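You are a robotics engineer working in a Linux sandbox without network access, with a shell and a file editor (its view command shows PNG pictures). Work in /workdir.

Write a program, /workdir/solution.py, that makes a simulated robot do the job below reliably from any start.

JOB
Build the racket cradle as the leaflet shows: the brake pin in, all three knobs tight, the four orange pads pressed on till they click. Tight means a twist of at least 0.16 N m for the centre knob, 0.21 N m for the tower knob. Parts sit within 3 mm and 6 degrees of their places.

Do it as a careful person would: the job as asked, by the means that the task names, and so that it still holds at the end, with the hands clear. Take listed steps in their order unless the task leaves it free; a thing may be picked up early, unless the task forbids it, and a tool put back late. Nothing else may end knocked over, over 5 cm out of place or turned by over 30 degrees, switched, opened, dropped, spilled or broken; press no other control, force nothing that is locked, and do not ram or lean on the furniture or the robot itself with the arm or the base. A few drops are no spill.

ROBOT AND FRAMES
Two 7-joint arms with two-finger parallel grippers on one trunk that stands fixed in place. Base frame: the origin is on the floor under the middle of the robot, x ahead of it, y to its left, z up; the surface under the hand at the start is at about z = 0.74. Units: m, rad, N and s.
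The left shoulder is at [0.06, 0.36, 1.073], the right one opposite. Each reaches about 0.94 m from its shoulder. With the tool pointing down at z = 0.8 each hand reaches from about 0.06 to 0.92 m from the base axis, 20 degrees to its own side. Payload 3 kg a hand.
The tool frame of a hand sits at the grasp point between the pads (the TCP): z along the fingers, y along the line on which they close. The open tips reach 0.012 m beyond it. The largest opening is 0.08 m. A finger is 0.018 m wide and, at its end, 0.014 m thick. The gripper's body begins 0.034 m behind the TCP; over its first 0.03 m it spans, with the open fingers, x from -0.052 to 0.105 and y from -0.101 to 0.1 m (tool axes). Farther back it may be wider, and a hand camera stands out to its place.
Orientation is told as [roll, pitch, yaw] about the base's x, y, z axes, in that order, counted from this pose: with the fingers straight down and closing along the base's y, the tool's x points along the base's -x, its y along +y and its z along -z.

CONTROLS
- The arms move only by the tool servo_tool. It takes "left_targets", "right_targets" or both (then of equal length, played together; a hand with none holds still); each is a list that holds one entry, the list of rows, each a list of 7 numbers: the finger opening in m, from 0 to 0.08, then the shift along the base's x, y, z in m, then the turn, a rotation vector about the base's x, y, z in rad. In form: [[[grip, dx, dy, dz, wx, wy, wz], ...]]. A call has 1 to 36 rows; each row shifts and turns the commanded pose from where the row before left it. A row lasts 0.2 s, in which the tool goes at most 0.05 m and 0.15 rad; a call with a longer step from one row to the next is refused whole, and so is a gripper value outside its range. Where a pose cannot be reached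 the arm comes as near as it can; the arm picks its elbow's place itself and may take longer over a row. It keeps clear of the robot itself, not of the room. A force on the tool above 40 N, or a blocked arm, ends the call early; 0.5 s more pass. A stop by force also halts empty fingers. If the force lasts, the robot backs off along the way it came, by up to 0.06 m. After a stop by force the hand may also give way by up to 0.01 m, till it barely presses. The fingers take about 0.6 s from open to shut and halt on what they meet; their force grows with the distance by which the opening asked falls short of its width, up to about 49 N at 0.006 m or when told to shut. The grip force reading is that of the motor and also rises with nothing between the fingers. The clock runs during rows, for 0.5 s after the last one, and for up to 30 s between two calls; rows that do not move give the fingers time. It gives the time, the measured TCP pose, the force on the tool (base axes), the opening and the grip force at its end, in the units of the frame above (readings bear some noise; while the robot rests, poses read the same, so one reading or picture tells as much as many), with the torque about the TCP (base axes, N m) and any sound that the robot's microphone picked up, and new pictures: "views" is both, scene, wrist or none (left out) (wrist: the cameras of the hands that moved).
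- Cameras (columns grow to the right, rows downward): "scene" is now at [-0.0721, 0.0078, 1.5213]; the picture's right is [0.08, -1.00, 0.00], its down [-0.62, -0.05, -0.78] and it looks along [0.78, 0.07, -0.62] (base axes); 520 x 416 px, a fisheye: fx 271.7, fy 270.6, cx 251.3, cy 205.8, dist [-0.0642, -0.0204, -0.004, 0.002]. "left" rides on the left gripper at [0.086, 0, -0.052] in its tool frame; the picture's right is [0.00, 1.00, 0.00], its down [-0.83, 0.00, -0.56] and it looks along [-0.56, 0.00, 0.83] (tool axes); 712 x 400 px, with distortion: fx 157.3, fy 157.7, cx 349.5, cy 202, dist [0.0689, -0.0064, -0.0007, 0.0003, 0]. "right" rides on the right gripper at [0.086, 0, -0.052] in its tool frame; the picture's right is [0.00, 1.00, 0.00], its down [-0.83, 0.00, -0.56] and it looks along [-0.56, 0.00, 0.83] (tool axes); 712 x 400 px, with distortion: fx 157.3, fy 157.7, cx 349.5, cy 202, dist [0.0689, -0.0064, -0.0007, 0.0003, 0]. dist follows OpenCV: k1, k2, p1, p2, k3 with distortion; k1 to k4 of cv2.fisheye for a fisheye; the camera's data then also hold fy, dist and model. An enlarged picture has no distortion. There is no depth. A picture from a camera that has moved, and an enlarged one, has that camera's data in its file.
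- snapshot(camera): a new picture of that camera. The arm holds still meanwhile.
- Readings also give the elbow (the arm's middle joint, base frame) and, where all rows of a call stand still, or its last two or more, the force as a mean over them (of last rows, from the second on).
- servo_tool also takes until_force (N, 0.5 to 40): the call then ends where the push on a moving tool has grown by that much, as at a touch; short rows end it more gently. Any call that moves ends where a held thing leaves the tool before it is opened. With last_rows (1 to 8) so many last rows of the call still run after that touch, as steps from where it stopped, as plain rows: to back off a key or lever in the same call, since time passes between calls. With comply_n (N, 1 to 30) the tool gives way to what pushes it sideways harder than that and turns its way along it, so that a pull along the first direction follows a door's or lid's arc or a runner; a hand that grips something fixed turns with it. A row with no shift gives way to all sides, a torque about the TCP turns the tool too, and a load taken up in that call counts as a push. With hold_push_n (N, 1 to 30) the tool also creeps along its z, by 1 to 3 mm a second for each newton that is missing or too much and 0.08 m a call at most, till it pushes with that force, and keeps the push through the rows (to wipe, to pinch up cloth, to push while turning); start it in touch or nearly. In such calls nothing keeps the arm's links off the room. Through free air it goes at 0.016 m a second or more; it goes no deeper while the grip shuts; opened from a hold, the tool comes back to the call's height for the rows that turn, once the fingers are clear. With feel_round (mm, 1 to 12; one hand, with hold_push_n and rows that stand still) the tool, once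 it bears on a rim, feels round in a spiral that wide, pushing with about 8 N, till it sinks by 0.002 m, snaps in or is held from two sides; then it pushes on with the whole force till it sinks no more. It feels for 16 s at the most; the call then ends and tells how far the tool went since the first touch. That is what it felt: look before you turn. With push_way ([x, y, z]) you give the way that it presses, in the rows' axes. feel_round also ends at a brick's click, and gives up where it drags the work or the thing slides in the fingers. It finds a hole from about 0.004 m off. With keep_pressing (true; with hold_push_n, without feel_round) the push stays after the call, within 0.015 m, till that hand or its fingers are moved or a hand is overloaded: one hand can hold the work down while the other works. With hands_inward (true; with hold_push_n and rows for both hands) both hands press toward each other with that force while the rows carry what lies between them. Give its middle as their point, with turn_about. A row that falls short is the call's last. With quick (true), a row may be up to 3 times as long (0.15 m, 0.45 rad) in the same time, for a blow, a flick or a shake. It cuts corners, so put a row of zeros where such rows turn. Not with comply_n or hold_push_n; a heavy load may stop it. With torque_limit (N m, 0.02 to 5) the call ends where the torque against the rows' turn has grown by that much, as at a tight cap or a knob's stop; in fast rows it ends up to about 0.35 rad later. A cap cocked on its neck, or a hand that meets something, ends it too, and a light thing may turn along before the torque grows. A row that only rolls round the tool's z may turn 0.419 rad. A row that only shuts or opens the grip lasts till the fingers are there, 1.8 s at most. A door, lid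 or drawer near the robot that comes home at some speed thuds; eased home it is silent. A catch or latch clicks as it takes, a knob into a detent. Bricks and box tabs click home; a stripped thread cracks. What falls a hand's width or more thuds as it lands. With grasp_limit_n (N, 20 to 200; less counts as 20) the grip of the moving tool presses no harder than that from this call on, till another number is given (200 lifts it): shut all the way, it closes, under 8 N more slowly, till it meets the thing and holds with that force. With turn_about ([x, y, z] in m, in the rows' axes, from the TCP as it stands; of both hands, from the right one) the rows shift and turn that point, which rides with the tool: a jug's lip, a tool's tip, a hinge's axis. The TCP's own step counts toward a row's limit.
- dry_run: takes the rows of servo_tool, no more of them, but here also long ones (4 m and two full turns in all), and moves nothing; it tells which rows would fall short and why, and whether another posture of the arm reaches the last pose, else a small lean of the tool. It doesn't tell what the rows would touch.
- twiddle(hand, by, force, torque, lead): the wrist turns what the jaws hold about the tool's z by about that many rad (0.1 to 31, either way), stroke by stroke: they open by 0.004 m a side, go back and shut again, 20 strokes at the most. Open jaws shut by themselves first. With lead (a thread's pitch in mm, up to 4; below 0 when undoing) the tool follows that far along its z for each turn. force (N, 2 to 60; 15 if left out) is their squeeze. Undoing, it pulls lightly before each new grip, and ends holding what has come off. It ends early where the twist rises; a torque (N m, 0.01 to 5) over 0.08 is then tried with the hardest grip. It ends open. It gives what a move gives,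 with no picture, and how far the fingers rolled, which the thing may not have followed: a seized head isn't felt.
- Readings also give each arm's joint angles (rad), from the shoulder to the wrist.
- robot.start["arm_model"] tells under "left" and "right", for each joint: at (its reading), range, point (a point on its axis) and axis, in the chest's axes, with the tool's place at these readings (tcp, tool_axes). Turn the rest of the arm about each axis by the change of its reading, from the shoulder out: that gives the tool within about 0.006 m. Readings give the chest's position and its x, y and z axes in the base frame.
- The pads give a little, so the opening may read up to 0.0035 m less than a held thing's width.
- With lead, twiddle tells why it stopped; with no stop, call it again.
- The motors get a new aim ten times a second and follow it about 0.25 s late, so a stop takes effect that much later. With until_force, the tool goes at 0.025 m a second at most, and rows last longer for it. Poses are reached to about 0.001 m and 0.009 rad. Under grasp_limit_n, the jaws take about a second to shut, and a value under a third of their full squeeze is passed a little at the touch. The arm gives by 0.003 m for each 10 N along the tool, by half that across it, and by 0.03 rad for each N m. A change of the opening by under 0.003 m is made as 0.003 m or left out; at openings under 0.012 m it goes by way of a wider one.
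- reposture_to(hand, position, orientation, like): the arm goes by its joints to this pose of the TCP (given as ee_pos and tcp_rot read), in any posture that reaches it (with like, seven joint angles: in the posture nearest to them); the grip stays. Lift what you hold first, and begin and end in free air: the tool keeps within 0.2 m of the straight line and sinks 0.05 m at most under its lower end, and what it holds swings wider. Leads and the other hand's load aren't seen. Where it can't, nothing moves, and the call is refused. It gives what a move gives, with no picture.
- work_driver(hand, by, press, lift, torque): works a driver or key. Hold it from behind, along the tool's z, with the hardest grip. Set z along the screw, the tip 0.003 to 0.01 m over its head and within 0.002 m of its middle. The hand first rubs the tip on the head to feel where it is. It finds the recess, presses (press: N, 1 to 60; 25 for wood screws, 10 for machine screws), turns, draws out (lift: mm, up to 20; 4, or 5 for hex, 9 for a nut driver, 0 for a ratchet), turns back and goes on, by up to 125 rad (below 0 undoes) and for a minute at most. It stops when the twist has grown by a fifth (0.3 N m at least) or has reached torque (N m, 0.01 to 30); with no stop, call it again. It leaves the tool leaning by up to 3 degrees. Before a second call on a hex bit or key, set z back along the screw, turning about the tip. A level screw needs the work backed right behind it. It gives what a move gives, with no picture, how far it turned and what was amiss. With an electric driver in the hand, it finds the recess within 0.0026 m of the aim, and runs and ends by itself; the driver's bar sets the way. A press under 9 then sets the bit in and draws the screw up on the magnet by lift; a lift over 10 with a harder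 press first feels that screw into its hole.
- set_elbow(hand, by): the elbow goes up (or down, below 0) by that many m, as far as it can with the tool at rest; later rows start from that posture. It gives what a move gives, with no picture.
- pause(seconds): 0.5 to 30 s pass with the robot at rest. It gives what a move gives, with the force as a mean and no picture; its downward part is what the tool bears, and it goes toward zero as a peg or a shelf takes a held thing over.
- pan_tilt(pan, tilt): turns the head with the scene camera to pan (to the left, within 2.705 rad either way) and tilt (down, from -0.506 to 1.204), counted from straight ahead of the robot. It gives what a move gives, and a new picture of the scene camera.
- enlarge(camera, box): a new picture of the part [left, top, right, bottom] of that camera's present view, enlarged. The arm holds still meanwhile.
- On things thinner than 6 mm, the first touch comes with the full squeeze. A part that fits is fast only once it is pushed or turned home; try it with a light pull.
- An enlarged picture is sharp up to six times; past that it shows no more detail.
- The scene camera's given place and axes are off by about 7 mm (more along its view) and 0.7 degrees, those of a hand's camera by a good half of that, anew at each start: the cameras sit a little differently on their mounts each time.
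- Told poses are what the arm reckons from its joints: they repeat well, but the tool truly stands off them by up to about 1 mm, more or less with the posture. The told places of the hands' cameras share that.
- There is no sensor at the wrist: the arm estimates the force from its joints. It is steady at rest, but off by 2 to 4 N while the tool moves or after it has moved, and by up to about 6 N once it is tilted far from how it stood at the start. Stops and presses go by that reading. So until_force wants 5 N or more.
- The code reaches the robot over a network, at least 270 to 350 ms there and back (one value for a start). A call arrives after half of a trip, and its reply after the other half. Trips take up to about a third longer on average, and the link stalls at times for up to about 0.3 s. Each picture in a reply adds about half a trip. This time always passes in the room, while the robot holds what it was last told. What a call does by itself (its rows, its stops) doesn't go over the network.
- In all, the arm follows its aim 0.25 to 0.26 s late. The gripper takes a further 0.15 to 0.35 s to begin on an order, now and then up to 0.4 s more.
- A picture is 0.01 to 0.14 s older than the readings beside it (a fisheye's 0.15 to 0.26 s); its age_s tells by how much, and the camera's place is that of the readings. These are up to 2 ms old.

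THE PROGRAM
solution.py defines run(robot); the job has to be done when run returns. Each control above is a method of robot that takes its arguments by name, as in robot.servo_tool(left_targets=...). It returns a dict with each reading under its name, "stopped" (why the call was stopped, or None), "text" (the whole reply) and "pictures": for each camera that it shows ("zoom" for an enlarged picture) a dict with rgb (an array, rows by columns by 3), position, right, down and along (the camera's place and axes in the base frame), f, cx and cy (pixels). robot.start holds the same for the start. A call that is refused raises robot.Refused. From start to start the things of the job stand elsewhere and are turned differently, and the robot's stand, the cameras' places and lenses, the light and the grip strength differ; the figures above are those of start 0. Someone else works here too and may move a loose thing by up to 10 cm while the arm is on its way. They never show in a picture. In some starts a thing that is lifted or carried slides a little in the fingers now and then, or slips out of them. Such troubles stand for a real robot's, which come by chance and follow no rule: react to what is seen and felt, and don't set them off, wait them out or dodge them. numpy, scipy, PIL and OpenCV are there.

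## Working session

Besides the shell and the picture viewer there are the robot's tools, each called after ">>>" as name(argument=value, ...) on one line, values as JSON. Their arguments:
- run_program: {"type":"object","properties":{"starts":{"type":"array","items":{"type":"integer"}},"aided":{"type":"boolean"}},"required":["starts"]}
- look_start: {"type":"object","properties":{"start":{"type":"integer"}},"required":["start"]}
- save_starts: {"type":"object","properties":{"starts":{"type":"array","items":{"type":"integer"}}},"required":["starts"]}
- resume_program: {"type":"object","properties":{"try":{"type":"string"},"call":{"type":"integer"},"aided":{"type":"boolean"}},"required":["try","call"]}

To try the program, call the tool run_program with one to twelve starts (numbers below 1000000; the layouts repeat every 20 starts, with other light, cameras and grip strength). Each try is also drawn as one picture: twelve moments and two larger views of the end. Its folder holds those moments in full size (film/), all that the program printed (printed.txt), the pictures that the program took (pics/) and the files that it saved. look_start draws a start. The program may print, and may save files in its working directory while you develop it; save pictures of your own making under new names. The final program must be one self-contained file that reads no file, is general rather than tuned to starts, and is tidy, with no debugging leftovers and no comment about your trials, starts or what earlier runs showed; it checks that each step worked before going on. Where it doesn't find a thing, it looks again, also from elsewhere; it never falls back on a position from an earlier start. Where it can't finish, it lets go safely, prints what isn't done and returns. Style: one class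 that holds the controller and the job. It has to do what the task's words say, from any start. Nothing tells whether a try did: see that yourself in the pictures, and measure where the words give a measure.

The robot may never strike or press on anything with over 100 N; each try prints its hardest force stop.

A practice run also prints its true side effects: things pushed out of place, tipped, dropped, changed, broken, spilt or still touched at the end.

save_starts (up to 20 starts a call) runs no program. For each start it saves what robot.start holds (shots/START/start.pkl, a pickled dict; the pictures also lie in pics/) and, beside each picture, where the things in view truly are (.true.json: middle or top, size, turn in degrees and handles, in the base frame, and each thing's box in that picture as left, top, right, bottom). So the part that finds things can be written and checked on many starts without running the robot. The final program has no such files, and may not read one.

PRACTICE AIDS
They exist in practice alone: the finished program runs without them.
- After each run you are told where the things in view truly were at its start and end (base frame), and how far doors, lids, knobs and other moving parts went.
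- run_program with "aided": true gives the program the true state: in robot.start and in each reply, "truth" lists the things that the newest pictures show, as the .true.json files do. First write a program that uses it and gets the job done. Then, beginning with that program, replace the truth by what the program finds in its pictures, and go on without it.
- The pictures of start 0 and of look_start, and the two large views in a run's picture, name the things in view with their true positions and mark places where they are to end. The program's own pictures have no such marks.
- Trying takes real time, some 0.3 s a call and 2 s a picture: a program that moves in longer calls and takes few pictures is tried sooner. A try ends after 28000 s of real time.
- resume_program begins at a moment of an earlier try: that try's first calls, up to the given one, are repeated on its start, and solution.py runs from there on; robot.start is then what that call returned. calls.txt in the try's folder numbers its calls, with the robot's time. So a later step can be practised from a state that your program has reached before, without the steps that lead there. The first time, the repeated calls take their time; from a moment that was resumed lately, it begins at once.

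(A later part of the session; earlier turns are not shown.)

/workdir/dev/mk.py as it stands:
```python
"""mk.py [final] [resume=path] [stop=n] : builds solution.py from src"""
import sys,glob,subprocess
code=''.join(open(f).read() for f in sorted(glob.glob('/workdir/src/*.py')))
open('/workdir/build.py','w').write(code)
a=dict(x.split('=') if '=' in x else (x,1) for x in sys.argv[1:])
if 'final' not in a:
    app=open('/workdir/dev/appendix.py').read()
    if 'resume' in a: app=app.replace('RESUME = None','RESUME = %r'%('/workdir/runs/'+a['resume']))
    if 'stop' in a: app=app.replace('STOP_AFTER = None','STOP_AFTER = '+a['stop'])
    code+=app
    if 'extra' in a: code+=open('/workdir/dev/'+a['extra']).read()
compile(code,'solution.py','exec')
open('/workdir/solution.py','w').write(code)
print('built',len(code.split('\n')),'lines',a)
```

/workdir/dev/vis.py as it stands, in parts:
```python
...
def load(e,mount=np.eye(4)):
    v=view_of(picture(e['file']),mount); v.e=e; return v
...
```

```bash
cd /workdir; cat runs/045_start201/log.txt | cut -c1-200 | grep -v "^ *\[" | head -120; ls runs/045_start201; cat /tmp/dev42.py
```

```text
> recover
#1 t3 servo_t r 7  (401.2 -300.1 1110.6 | yaw -0.0 slant 0.0) w80.0 F[-1, -1, 0] Tz-0.20 q3 -0.03 ey-389  
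#3 picture 0 survey/survey
> park right
  #4 t8 repostu r 0  (300.6 -579.9 1120.2 | yaw -0.0 slant 0.0) w80.0 F[1, -1, 0] Tz-0.32 q3 -0.01 ey-258  
#5 t9 servo_t l 5  (399.5 200.6 1109.6 | yaw 0.1 slant 0.2) w80.0 F[-3, 4, -2] Tz0.13 q3 0.23 ey360  
#7 picture 1 survey/survey
> find_fixture base [rec, rec] [[150.0, -900.0], [1100.0, 900.0]]
< find_fixture base(578.0 125.7 740.0 | yaw 129.1 lean 0.0) s0.66 
> find_fixture left tray [rec, rec] [[435.0, 125.7], [1100.0, 780.7]]
< find_fixture left tray(662.9 460.9 740.0 | yaw -1.2 lean 0.0) s0.57 
> find_fixture right tray [rec, rec] [[435.0, -549.3], [1100.0, 125.7]]
< find_fixture right tray(643.9 -208.5 740.0 | yaw -1.0 lean 0.0) s0.62 
> find_rear
  #8 t14 servo_t l 6  (664.1 125.8 1098.4 | yaw -0.0 slant 0.3) w80.0 F[-4, 2, -2] Tz0.05 q3 0.26 ey315  
  #10 picture 2 survey/survey/find_rear
< find_rear  cpu 2.3
> calibrate left left tray(662.9 460.9 740.0 | yaw -1.2 lean 0.0) s0.57
  #11 t21 servo_t l 8  (678.7 461.8 1084.6 | yaw -0.1 slant 0.2) w80.0 F[-1, 2, -2] Tz0.00 q3 0.04 ey387  
  #13 picture 3 survey/survey/calibrate
  > notice rec [arm, support]
  < notice  cpu 2.8
  #14 t29 servo_t l 12  (603.4 460.5 899.8 | yaw -97.6 slant 0.3) w80.0 F[-1, 2, 0] Tz0.05 q3 0.18 ey404  
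  #16 picture 4 survey/survey/calibrate
  #17 t34 servo_t l 12  (636.5 416.8 899.3 | yaw 0.1 slant 0.3) w80.0 F[-3, 3, 0] Tz0.17 q3 -0.04 ey374  
  #19 picture 5 survey/survey/calibrate
  #20 t37 servo_t l 3  (747.4 505.9 900.4 | yaw -0.1 slant 0.4) w80.0 F[-4, 2, -2] Tz-0.02 q3 -0.05 ey407  
  #22 picture 6 survey/survey/calibrate
  #23 t42 repostu l 0  (662.3 461.1 900.1 | yaw 97.5 slant 0.3) w80.0 F[-2, 2, -2] Tz0.02 q3 -0.01 ey392  
  #25 picture 7 survey/survey/calibrate
  #26 t46 servo_t l 2  (591.8 461.0 900.3 | yaw 109.1 slant 0.3) w80.0 F[0, 2, -2] Tz0.08 q3 -0.05 ey385  
  #28 picture 8 survey/survey/calibrate
  > notice rec [arm, support]
< calibrate  cpu 4.8
> calibrate right right tray(643.9 -208.5 740.0 | yaw -1.0 lean 0.0) s0.62
  > park left
    #29 t55 repostu l 0  (329.6 445.0 1119.6 | yaw -89.8 slant 0.1) w80.0 F[-2, 2, -2] Tz-0.04 q3 0.01 ey297  
  #30 t58 repostu r 0  (659.7 -209.3 1096.7 | yaw -0.0 slant 0.0) w80.0 F[0, -1, 1] Tz-0.15 q3 0.02 ey-326  
  #32 picture 9 survey/survey/calibrate
  > notice rec [block, centre knob, pad, tower knob, ring]
  < notice  cpu 2.5
  #33 t65 servo_t r 5  (616.7 -249.4 900.1 | yaw -0.0 slant 0.0) w80.0 F[0, -2, 1] Tz-0.11 q3 0.01 ey-327  
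  #35 picture 10 survey/survey/calibrate
  #36 t69 servo_t r 3  (725.5 -161.2 899.7 | yaw -0.0 slant 0.1) w80.0 F[0, 0, 0] Tz-0.26 q3 0.03 ey-291  
  #38 picture 11 survey/survey/calibrate
  #39 t74 servo_t r 12  (640.4 -205.7 899.6 | yaw 97.7 slant 0.2) w80.0 F[0, 0, 0] Tz-0.28 q3 0.33 ey-345  
  #41 picture 12 survey/survey/calibrate
  #42 t77 repostu r 0  (570.2 -205.5 899.8 | yaw 108.8 slant 0.3) w80.0 F[2, 0, 1] Tz-0.11 q3 0.03 ey-319  
  #44 picture 13 survey/survey/calibrate
  > notice rec [block, centre knob, pad, tower knob, ring]
< calibrate  cpu 5.1
> find_rear
  > park right
    #45 t85 servo_t r 14  (299.5 -581.8 1119.9 | yaw 0.1 slant 0.4) w80.0 F[0, -1, 0] Tz-0.10 q3 -0.25 ey-309  
  #46 t88 repostu l 0  (639.2 65.3 1097.8 | yaw -45.1 slant 0.2) w80.0 F[-2, 4, 1] Tz0.12 q3 0.02 ey283  
  #48 picture 14 survey/survey/find_rear
< find_rear  cpu 2.4
> take_stock
  > overlook [642.9, -205.0, 759.0] [-70, 0, 340]
    > park left
      #49 t96 repostu l 0  (329.8 445.0 1120.0 | yaw -90.0 slant 0.3) w80.0 F[-1, 0, 1] Tz-0.01 q3 0.01 ey297  
    #50 t100 servo_t r 11  (659.5 -206.1 1039.2 | yaw 0.1 slant 0.1) w80.0 F[2, 0, 0] Tz-0.24 q3 0.30 ey-340  
    #52 picture 15 survey/survey/take_stock/overlook
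    > notice rec [bar, arm, block, centre knob, pad]
  < overlook rec cpu 1.1
  > overlook [578.0, 125.7, 779.5] [-70, 0, 340]
    > park right
      #53 t106 servo_t r 11  (301.3 -578.3 1119.4 | yaw 0.1 slant 0.1) w80.0 F[2, 0, -1] Tz-0.31 q3 -0.24 ey-308  
    #54 t110 repostu l 0  (569.6 65.3 1038.5 | yaw -44.7 slant 0.2) w80.0 F[-3, -1, 0] Tz0.07 q3 0.00 ey295  
    #56 picture 16 survey/survey/take_stock/overlook
    > notice rec [bar, arm, block, centre knob, pad]
  < overlook rec 
  > overlook [660.0, 460.9, 746.0] [-70, 0, 340]
    #57 t114 servo_t l 8  (652.1 401.0 1038.9 | yaw -45.0 slant 0.2) w80.0 F[-4, 0, -1] Tz0.03 q3 -0.24 ey359  
    #59 picture 17 survey/survey/take_stock/overlook
    > notice rec [bar, arm, block, centre knob, pad]
  < overlook rec 
  > overlook [642.9, -205.0, 759.0] [0, 110, 260]
    > park left
      #60 t119 servo_t l 7  (329.7 444.5 1121.0 | yaw -89.9 slant 0.1) w80.0 F[-2, 2, -1] Tz0.00 q3 -0.31 ey407  
    #61 t123 repostu r 0  (718.3 -138.8 958.3 | yaw -29.8 slant 0.2) w80.0 F[0, -1, 0] Tz-0.04 q3 -0.01 ey-284  
    #63 picture 18 survey/survey/take_stock/overlook
    > notice rec [bar, arm, block, centre knob, pad]
  < overlook rec 
  > overlook [578.0, 125.7, 779.5] [0, 110, 260]
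    > park right
      #64 t130 repostu r 0  (300.2 -580.4 1120.5 | yaw -0.0 slant 0.1) w80.0 F[0, -1, 0] Tz-0.19 q3 -0.01 ey-259  
    #65 t133 servo_t l 9  (577.9 151.3 958.4 | yaw -89.9 slant 0.0) w80.0 F[-4, 2, -2] Tz-0.07 q3 -0.06 ey307  
    #67 picture 19 survey/survey/take_stock/overlook
    > notice rec [bar, arm, block, centre knob, pad]
  < overlook rec 
  > overlook [660.0, 460.9, 746.0] [0, 110, 260]
    #68 t139 servo_t l 8  (661.8 483.2 958.7 | yaw -90.0 slant 0.1) w80.0 F[-1, 4, -1] Tz0.04 q3 -0.24 ey376  
    #70 picture 20 survey/survey/take_stock/overlook
    > notice rec [bar, arm, block, centre knob, pad]
  < overlook rec 
  > overlook [642.9, -205.0, 759.0] [0, -110, 260]
    > park left
      #71 t144 servo_t l 8  (329.6 444.4 1118.2 | yaw -90.0 slant 0.2) w80.0 F[-1, 2, -2] Tz-0.02 q3 -0.22 ey372  
    #72 t147 repostu r 0  (718.5 -270.1 957.3 | yaw 30.0 slant 0.2) w80.0 F[1, 0, 0] Tz-0.09 q3 0.03 ey-334  
    #74 picture 21 survey/survey/take_stock/overlook
    > notice rec [bar, arm, block, centre knob, pad]
  < overlook rec 
< take_stock  cpu 4.7
mount left [1.78 0.84 4.24] [ 4.5 -3.3 -4.5] [0.12681961 0.32498956]
mount right [ 1.01 -1.57  3.62] [-6.4 -1.   4.7] [0.16177368 0.31687832]
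bounds [[435.0, -549.0], [1100.0, 781.0]]
  found base(578.0 125.7 740.0 | yaw 129.1 lean 0.0) s0.66
  found left tray(660.0 460.9 740.0 | yaw -1.2 lean 0.0) s0.83
  found right tray(642.9 -205.0 740.0 | yaw -0.2 lean 0.0) s0.60
  found arm(670.0 460.4 747.3 | yaw -1.3 lean 0.1) s0.81
  found arm(785.4 457.9 747.5 | yaw -1.3 lean 0.1) s0.75
  found support(540.0 391.5 747.9 | yaw -91.5 lean 0.2) s0.68
  found support(542.7 496.9 748.1 | yaw -91.2 lean 0.2) s0.84
  found block(595.6 -308.8 746.6 | yaw 21.0 lean 0.3) s0.83
  found block(680.7 -148.0 746.9 | yaw 90.0 lean 0.1) s0.85
  found centre knob(691.8 -286.0 747.5 | yaw 46.5 lean 0.1) s0.65
  found pad(622.5 -200.4 748.0 | yaw 15.8 lean 0.1) s0.73
  found pad(669.6 -223.6 747.9 | yaw -6.8 lean 0.1) s0.75
  found pad(528.3 -109.9 747.8 | yaw 10.6 lean 0.1) s0.65
calls.txt
film
film.png
log.txt
pics
printed.txt
shots.pkl
solution.py
state_0077.pkl
import numpy as np
D={
124:"436 180 -143|435 180|437 180 -144|391 147|316 93 36,558 268 -145|542 256 36,332 104 -143|550 262 32,323 98 -145|436 180|566 274,307 86|307 196,565 164,462 307",
125:"425 146 128|426 146|425 146 -52|391 188|517 29 -54,334 263 130|345 248 128,505 43 -53|339 256 125,512 35 -53|425 146|524 19,327 272|554 125,436 274,297 166",
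126:"481 207 -108|481 207|481 206 72|464 155|527 347 71,434 64 72|440 83 -109,522 329 72|525 338 72,437 74 -110|481 207|531 358,431 54|595 269,427 322,368 145",
127:"564 21 -69|563 21|564 20 111|584 -30|619 -119 110,511 159 -68|610 -100 -68,518 141 112|513 150 108,615 -109 -69|564 21|623 -129,506 169|679 -34,516 -100,612 141",
128:"462 12 17|463 12|462 13 -164|515 28|605 55 -165,319 -28 -163|587 49 17,338 -23 -164|597 52 14,329 -26 -162|462 12|616 57,309 -32|579 -46,528 123,397 -98",
129:"518 30 -90|518 30|519 31 -92|516 -25|524 180 88,512 -117 87|514 -98 -92,524 160 87|513 -109 -95,524 171 85|518 30|512 -129,525 191|427 -60,434 129",
130:"431 84 -117|431 84|431 84 -116|407 35|366 -49 -117,496 218 61|374 -32 -116,488 201 63|369 -41 -117,493 210 60|431 84|360 -59,502 228|468 -39,551 130,310 38",
131:"597 182 -44|597 183|597 182 -44|637 144|704 79 -45,489 286 136|690 92 -44,503 272 136|698 86 -47,496 280 133|597 182|482 294,712 71|727 180,467 185,603 54",
132:"623 70 26|623 70|623 70 26|671 95|755 137 25,489 4 -153|738 128 27,507 13 -154|748 133 26,498 8 -157|623 70|480 -1,766 142|668 191,577 -50,499 108",
133:"707 61 -108|707 61|707 62 -108|691 9|754 203 -109,662 -80 -111|667 -62 -108,747 185 72|750 195 69,664 -71 -111|707 61|757 214,658 -90|820 124,653 179,593 -2",
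134:"614 221 -28|614 220|614 220 -29|662 195|744 149 -29,484 293 -26|727 158 -28,500 282 152|491 287 148,737 154 -30|614 221|474 297,754 143|572 344,655 98,490 188",
135:"525 220 -98|525 220|525 221 -99|517 165|547 368 -99,504 74 -101|506 92 -99,544 348 82|546 359 80,505 82 -101|525 220|502 62,549 379|626 301,424 140,598 114"}
names='base ring bar pin block arm support cknob tknob pad'.split()
X={'ring':(0,0),'bar':(0,0),'pin':(55,0),'block':(149,0),'arm':(129,0),'support':(139.5,0),'cknob':(0,0),'tknob':(160,0),'pad':(93.6,88.5)}
R=lambda a:np.array([[np.cos(a),-np.sin(a)],[np.sin(a),np.cos(a)]])
for s,t in D.items():
    P={n:[np.array(x.split(),float) for x in g.split(',')] for n,g in zip(names,t.split('|'))}
    b=P['base'][0]; out=[]
    for n in names[1:]:
        d=max(np.linalg.norm(np.abs((p[:2]-b[:2])@R(np.radians(b[2])))-X[n]) for p in P[n])
        a=max([abs((p[2]-b[2]+90)%180-90) for p in P[n] if len(p)>2],default=None)
        out.append('%s %.1f%s'%(n,d,'' if a is None else '/%d°'%a))
    # pads against the arm that carries them
    w=0
    for p in P['pad']:
        w=max(w,min(np.linalg.norm(p-(a[:2]+R(np.radians(a[2]))@(-35.4,y))) for a in P['arm'] for y in(-88.5,88.5)))
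    print(s,' '.join(out),'pad-on-arm %.1f'%w)
```

```bash
cd /workdir; diff -u src_v042/d_finding.py src/d_finding.py; diff -u src_v042/f_job.py src/f_job.py; diff -rq src_v042 src
```

```text
--- src_v042/d_finding.py	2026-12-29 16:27:54.995415435 +0000
+++ src/d_finding.py	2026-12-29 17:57:59.645336370 +0000
@@ -60,10 +60,12 @@
     plain = (red + yellow < -0.11) & (yellow < -0.06) & (yellow > -0.4) & (red > -0.22) & ~glare
     green = (red < -0.17 - 0.2 * np.maximum(yellow - 0.4, 0)) & (yellow > -0.13)
     black = plain & (light < -0.2) | (light < -1.5) & (np.abs(red) < 0.17) & (np.abs(yellow) < 0.33)
+    pale = np.clip((view.rgb[..., 0] - 205.0) / 40, 0, 1)  # Strong light bleaches a colour.
+    orange = (red > 0.27 - 0.15 * pale) & (red + yellow > 0.68 - 0.28 * pale)
     return {'green': green,
             'blue': (yellow < -0.36) & (red < 0),
             'yellow': (yellow > 0.22) & (red < 0.1 + 0.05 * yellow) & ~green,
-            'orange': (red > 0.27) & (red + yellow > 0.68) & (red < 0.45 + 0.4 * yellow) & (light > -2),
+            'orange': orange & (red < 0.45 + 0.4 * yellow) & (light > -2),
             'red': without_holes((red > 0.5) & (red > 0.45 + 0.4 * yellow)),
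             'wood': (red > 0.11) & (red < 0.36) & (yellow > 0.05) & (yellow < 0.55),
             'room': (red > -0.17) & (red < 0.075) & (np.abs(yellow) < 0.085) | glare,
@@ -255,7 +257,7 @@
         elif thing.kind not in TRAYS:
             outline(view, thing, taken, 1)
     allowed = within(view, bounds)
-    spent = ~allowed
+    spent, gap = ~allowed, 17 if kind in TRAYS else 5  # What lies on a tray cuts its colour into pieces.
 
     def evidence(colour):
         against = -1.0 * view.masks['room'] if kind in FIXTURES else np.where(view.masks['vague'], -0.25, -1.0)
@@ -265,7 +267,7 @@
     for _ in range(2 * shape.count + 4):
         covered = cv2.dilate(taken, np.ones((3, 3))) > 0
         mask = (view.masks[shape.colour] & ~covered & ~spent).astype(np.uint8)
-        count, labels, stats, middles = cv2.connectedComponentsWithStats(cleaned(mask, 3, 5))
+        count, labels, stats, middles = cv2.connectedComponentsWithStats(cleaned(mask, 3, gap))
         ground = on_level(view, middles[1:], TABLE + 15) if count > 1 else []
         sizes = [area * pixel_size(view, spot) ** 2 * (sight(view, middle) @ view.pose[:3, 2]) / shape.area
                  for area, spot, middle in zip(stats[1:, 4], ground, middles[1:])]
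--- src_v042/f_job.py	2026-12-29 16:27:54.995461797 +0000
+++ src/f_job.py	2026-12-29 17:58:41.069693608 +0000
@@ -2,6 +2,7 @@
 
 HOMES = {'left': frame((330, 445, 1120), tool_axes(-QUARTER_TURN)), 'right': frame((300, -580, 1120), FINGERS_DOWN)}
 SURE, PLAIN = 0.4, 0.62  # How well a picture must bear out a part to count at all, and to be beyond doubt.
+LOOKOUTS = [(-70, 0, 340), (0, 110, 260), (0, -110, 260)]  # Where a camera stands, from a place that it searches.
 LONGEST_STRETCH = 714.0
 LAMP = np.array([-488.0, -181.0])  # The lamp's pole, from the table's near left corner.
 REACH = {'tower knob': (365, 770), 'pad': (365, 820)}  # The distances from a shoulder at which these can be fastened.
@@ -363,8 +364,7 @@
         grid = [np.array([x, y, TABLE]) for x in np.arange(near + 100, 950, 190)
                 for y in np.linspace(right + 130, left - 150, 6)]
         grid.sort(key=lambda place: min(norm(place - other) for other in likely))
-        offsets = [(-70, 0, 340), (0, 110, 260), (0, -110, 260)]
-        for index, (offset, place) in enumerate(itertools.product(offsets, likely + grid)):
+        for index, (offset, place) in enumerate(itertools.product(LOOKOUTS, likely + grid)):
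             if not self.missing(kind) or index >= len(likely) and self.sure(kind):
                 return
             with contextlib.suppress(RuntimeError):
@@ -372,6 +372,14 @@
         if not self.sure(kind):
             raise LookupError(f'no {kind} is to be seen on the table')
 
+    def take_stock(self):
+        """Looks from several sides for the parts not yet seen, before the growing cradle can shut them in."""
+        places = [centre(self.of(kind)[0]) for kind in ('right tray', 'base', 'left tray')]
+        for offset, place in itertools.product(LOOKOUTS, places):
+            if any(map(self.missing, PARTS)):
+                with contextlib.suppress(RuntimeError):
+                    self.overlook(place, offset)
+
     def inspect(self, hand, part):
         """Measures a loose part in two close views; returns it, or the one of its kind that now lies there, or None."""
         kind, radius, point = part.kind, part.shape.radius, centre(part)
@@ -409,12 +417,15 @@
         self.base = self.find_fixture('base', views, self.bounds)
         self.cradle = [self.base]
         self.bounds, middle = table_bounds(views, self.base), centre(self.base)
+        for hand, view in zip((self.right, self.left), views):
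+            self.take_tint(hand, view, self.bounds)
         trays = [self.find_fixture(kind, views, np.where(keep, self.bounds, middle[1]))
                  for kind, keep in zip(TRAYS, ([[1, 0], [1, 1]], [[1, 1], [1, 0]]))]
         self.find_rear()
         for hand, tray in zip(self.hands, trays):
             self.calibrate(hand, tray)
         self.find_rear()
+        self.take_stock()
 
     def take_tint(self, hand, view, bounds):
         hand.tint = table_tint(view, bounds, self.things)
Files src_v042/d_finding.py and src/d_finding.py differ
Files src_v042/f_job.py and src/f_job.py differ
```

```bash
cd /workdir; for r in runs/045_*; do echo "== $r $(grep -c 'overlook \[' $r/log.txt) looks; $(grep '^ *found' $r/log.txt | sed 's/^ *found //; s/(.*//' | sort | uniq -c | awk '{printf "%s%s%s ", $1,$2,$3}') min $(grep '^ *found' $r/log.txt | sed 's/.* s//' | sort -n | head -3 | tr '\n' ' ')"; done; grep "^ *found" runs/045_start201/log.txt | tail -8; tail -5 runs/045_start201/log.txt; ls shots | head -30
```

```text
== runs/045_start13 1 looks; 2arm 1bar 1base 2block 1centreknob 1leaflet 1lefttray 4pad 1pin 1righttray 1ring 2support 2towerknob  min 0.47 0.61 0.64 
== runs/045_start201 7 looks; 2arm 1bar 1base 2block 1centreknob 1leaflet 1lefttray 4pad 1pin 1righttray 1ring 2support 2towerknob  min 0.60 0.65 0.65 
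== runs/045_start203 0 looks; 2arm 1bar 1base 2block 1centreknob 1leaflet 1lefttray 4pad 1pin 1righttray 1ring 2support 2towerknob  min 0.47 0.49 0.62 
== runs/045_start209 0 looks; 2arm 1bar 1base 2block 1centreknob 1leaflet 1lefttray 4pad 1pin 1righttray 1ring 2support 2towerknob  min 0.42 0.55 0.62 
== runs/045_start211 0 looks; 2arm 1bar 1base 2block 1centreknob 1leaflet 1lefttray 4pad 1pin 1righttray 1ring 2support 2towerknob  min 0.45 0.60 0.61 
== runs/045_start213 0 looks; 2arm 1bar 1base 2block 1centreknob 1leaflet 1lefttray 4pad 1pin 1righttray 1ring 2support 2towerknob  min 0.31 0.59 0.59 
== runs/045_start214 0 looks; 2arm 1bar 1base 2block 1centreknob 1leaflet 1lefttray 4pad 1pin 1righttray 1ring 2support 2towerknob  min 0.55 0.56 0.65 
== runs/045_start216 0 looks; 2arm 1bar 1base 2block 1centreknob 1leaflet 1lefttray 4pad 1pin 1righttray 1ring 2support 2towerknob  min 0.28 0.60 0.61 
== runs/045_start217 0 looks; 2arm 1bar 1base 2block 1centreknob 1leaflet 1lefttray 4pad 1pin 1righttray 1ring 2support 2towerknob  min 0.58 0.66 0.68 
== runs/045_start219 0 looks; 2arm 1bar 1base 2block 1centreknob 1leaflet 1lefttray 4pad 1pin 1righttray 1ring 2support 2towerknob  min 0.52 0.52 0.61 
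== runs/045_start233 0 looks; 2arm 1bar 1base 2block 1centreknob 1leaflet 1lefttray 4pad 1pin 1righttray 1ring 2support 2towerknob  min 0.50 0.63 0.66 
== runs/045_start253 0 looks; 2arm 1bar 1base 2block 1centreknob 1leaflet 1lefttray 4pad 1pin 1righttray 1ring 2support 2towerknob  min 0.45 0.53 0.55 
  found pad(528.3 -109.9 747.8 | yaw 10.6 lean 0.1) s0.65
  found pad(528.3 -301.5 747.7 | yaw 8.1 lean 0.1) s0.65
  found tower knob(520.6 -247.5 747.8 | yaw 33.8 lean 0.1) s0.70
  found ring(752.5 -205.1 749.0 | yaw 2.1 lean 0.2) s0.80
  found pin(542.5 -155.2 756.9 | yaw -10.4 lean 90.2) s0.67
  found bar(774.1 134.0 740.0 | yaw 77.3 lean 0.0) s0.83
  found leaflet(893.8 155.7 740.0 | yaw -3.6 lean 0.0) s0.97
  found tower knob(762.2 -308.2 742.5 | yaw 2.7 lean 2.2) s0.70
  end ring(752.5 -205.1 749.0 | yaw 2.1 lean 0.2) s0.80
  end pin(542.5 -155.2 756.9 | yaw -10.4 lean 90.2) s0.67
  end bar(774.1 134.0 740.0 | yaw 77.3 lean 0.0) s0.83
  end leaflet(893.8 155.7 740.0 | yaw -3.6 lean 0.0) s0.97
  end tower knob(762.2 -308.2 742.5 | yaw 2.7 lean 2.2) s0.70
0
1
10
11
12
13
14
15
16
17
18
19
2
3
4
5
6
7
8
9
```

```bash
cd /workdir; cat dev/truth.py | head -40; cat > /tmp/chk45.py <<'E'
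import sys,re,glob,json,numpy as np
for r in sorted(glob.glob('/workdir/runs/045_*')):
    s=int(r.split('start')[1]); L=s%20
    T={}
    for f in glob.glob(f'/workdir/shots/{L}/pics/*.true.json'):
        d=json.load(open(f))
        d=d if isinstance(d,list) else d.get('things',d)
        for t in d:
            T[(t['name'],tuple(np.round((t.get('middle') or t.get('top'))[:2],3)))]=1
    F=[(m[1],float(m[2]),float(m[3])) for m in re.finditer(r'found ([a-z ]+)\(([-\d.]+) ([-\d.]+)',open(r+'/log.txt').read())]
    out=[]
    for n,p in T:
        p=np.array(p)*1000
        k=min(F,key=lambda f:np.hypot(f[1]-p[0],f[2]-p[1]))
        out.append((round(float(np.hypot(k[1]-p[0],k[2]-p[1]))),n,k[0]))
    print(s,len(T),[o for o in sorted(out,reverse=True) if o[0]>4])
E
python /tmp/chk45.py
```

```text
import json,glob,numpy as np
def truth(s):
    T={}
    for c in ('scene','left','right'):
        for t in json.load(open(f'/workdir/shots/{s%20}/pics/000_{c}.true.json'))['things']:
            T[(t['name'],tuple(t['centre']))]=t
    return list(T.values())Traceback (most recent call last):
  File "/tmp/chk45.py", line 9, in <module>
    T[(t['name'],tuple(np.round((t.get('middle') or t.get('top'))[:2],3)))]=1
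                                ~~~~~~~~~~~~~~~~~~~~~~~~~~~~~~~~~^^^^
TypeError: 'NoneType' object is not subscriptable
```

```bash
cd /workdir; sed -i "s/(t.get('middle') or t.get('top'))/t['centre']/" /tmp/chk45.py; python /tmp/chk45.py
```

```text
13 16 [(32, 'shoulder arm', 'arm'), (28, 'brake pin', 'pin'), (21, 'head support', 'support'), (20, 'head support', 'support'), (14, 'shoulder arm', 'left tray'), (10, 'cradle base', 'base')]
201 16 [(31, 'shoulder arm', 'arm'), (29, 'brake pin', 'pin'), (22, 'head support', 'support'), (21, 'shoulder arm', 'left tray'), (21, 'head support', 'support')]
203 16 [(32, 'shoulder arm', 'arm'), (28, 'brake pin', 'pin'), (20, 'head support', 'support'), (19, 'shoulder arm', 'left tray'), (18, 'head support', 'support')]
209 16 [(31, 'shoulder arm', 'arm'), (22, 'head support', 'support'), (20, 'head support', 'support'), (14, 'shoulder arm', 'left tray'), (9, 'cradle base', 'base')]
211 16 [(35, 'head support', 'support'), (31, 'shoulder arm', 'arm'), (28, 'brake pin', 'pin'), (21, 'head support', 'support'), (14, 'shoulder arm', 'left tray')]
213 16 [(31, 'shoulder arm', 'arm'), (28, 'brake pin', 'pin'), (25, 'shoulder arm', 'left tray'), (21, 'head support', 'support'), (20, 'head support', 'support'), (8, 'cradle base', 'base')]
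214 16 [(32, 'shoulder arm', 'arm'), (32, 'brake pin', 'pin'), (21, 'head support', 'support'), (21, 'head support', 'support'), (13, 'shoulder arm', 'left tray'), (8, 'cradle base', 'base')]
216 16 [(32, 'shoulder arm', 'arm'), (28, 'brake pin', 'pin'), (26, 'shoulder arm', 'left tray'), (20, 'head support', 'support'), (20, 'head support', 'support'), (11, 'cradle base', 'base')]
217 16 [(31, 'shoulder arm', 'arm'), (29, 'brake pin', 'pin'), (21, 'head support', 'support'), (20, 'head support', 'support'), (14, 'shoulder arm', 'left tray')]
219 16 [(31, 'shoulder arm', 'arm'), (31, 'shoulder arm', 'arm'), (29, 'brake pin', 'pin'), (24, 'tower block', 'block'), (20, 'head support', 'support'), (20, 'head support', 'support')]
233 16 [(32, 'shoulder arm', 'arm'), (28, 'brake pin', 'pin'), (21, 'shoulder arm', 'left tray'), (20, 'head support', 'support'), (20, 'head support', 'support'), (10, 'cradle base', 'base')]
253 16 [(31, 'shoulder arm', 'arm'), (28, 'brake pin', 'pin'), (21, 'head support', 'support'), (18, 'head support', 'support'), (14, 'shoulder arm', 'left tray'), (6, 'tower knob', 'tower knob'), (5, 'cradle base', 'base')]
```

```bash
cd /workdir; export OMP_NUM_THREADS=1 OPENBLAS_NUM_THREADS=1; python dev/mk.py final; python dev/lint.py | grep -v shadows; awk 'length>120' solution.py | wc -l; wc solution.py; grep -n "^class \|open(\|import " solution.py; rm -rf src_v046; cp -r src src_v046; cp solution.py dev/final_v046.py; python -c "import solution"
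```

```text
built 2377 lines {'final': 1}
unused def run
unused def __init__
classes ['CradleBuilder']
0
  2376  15631 128338 solution.py
9:import contextlib
10:import itertools
11:from types import SimpleNamespace as Record
13:import cv2
14:import numpy as np
15:from scipy.spatial.transform import Rotation
1145:class CradleBuilder:
```

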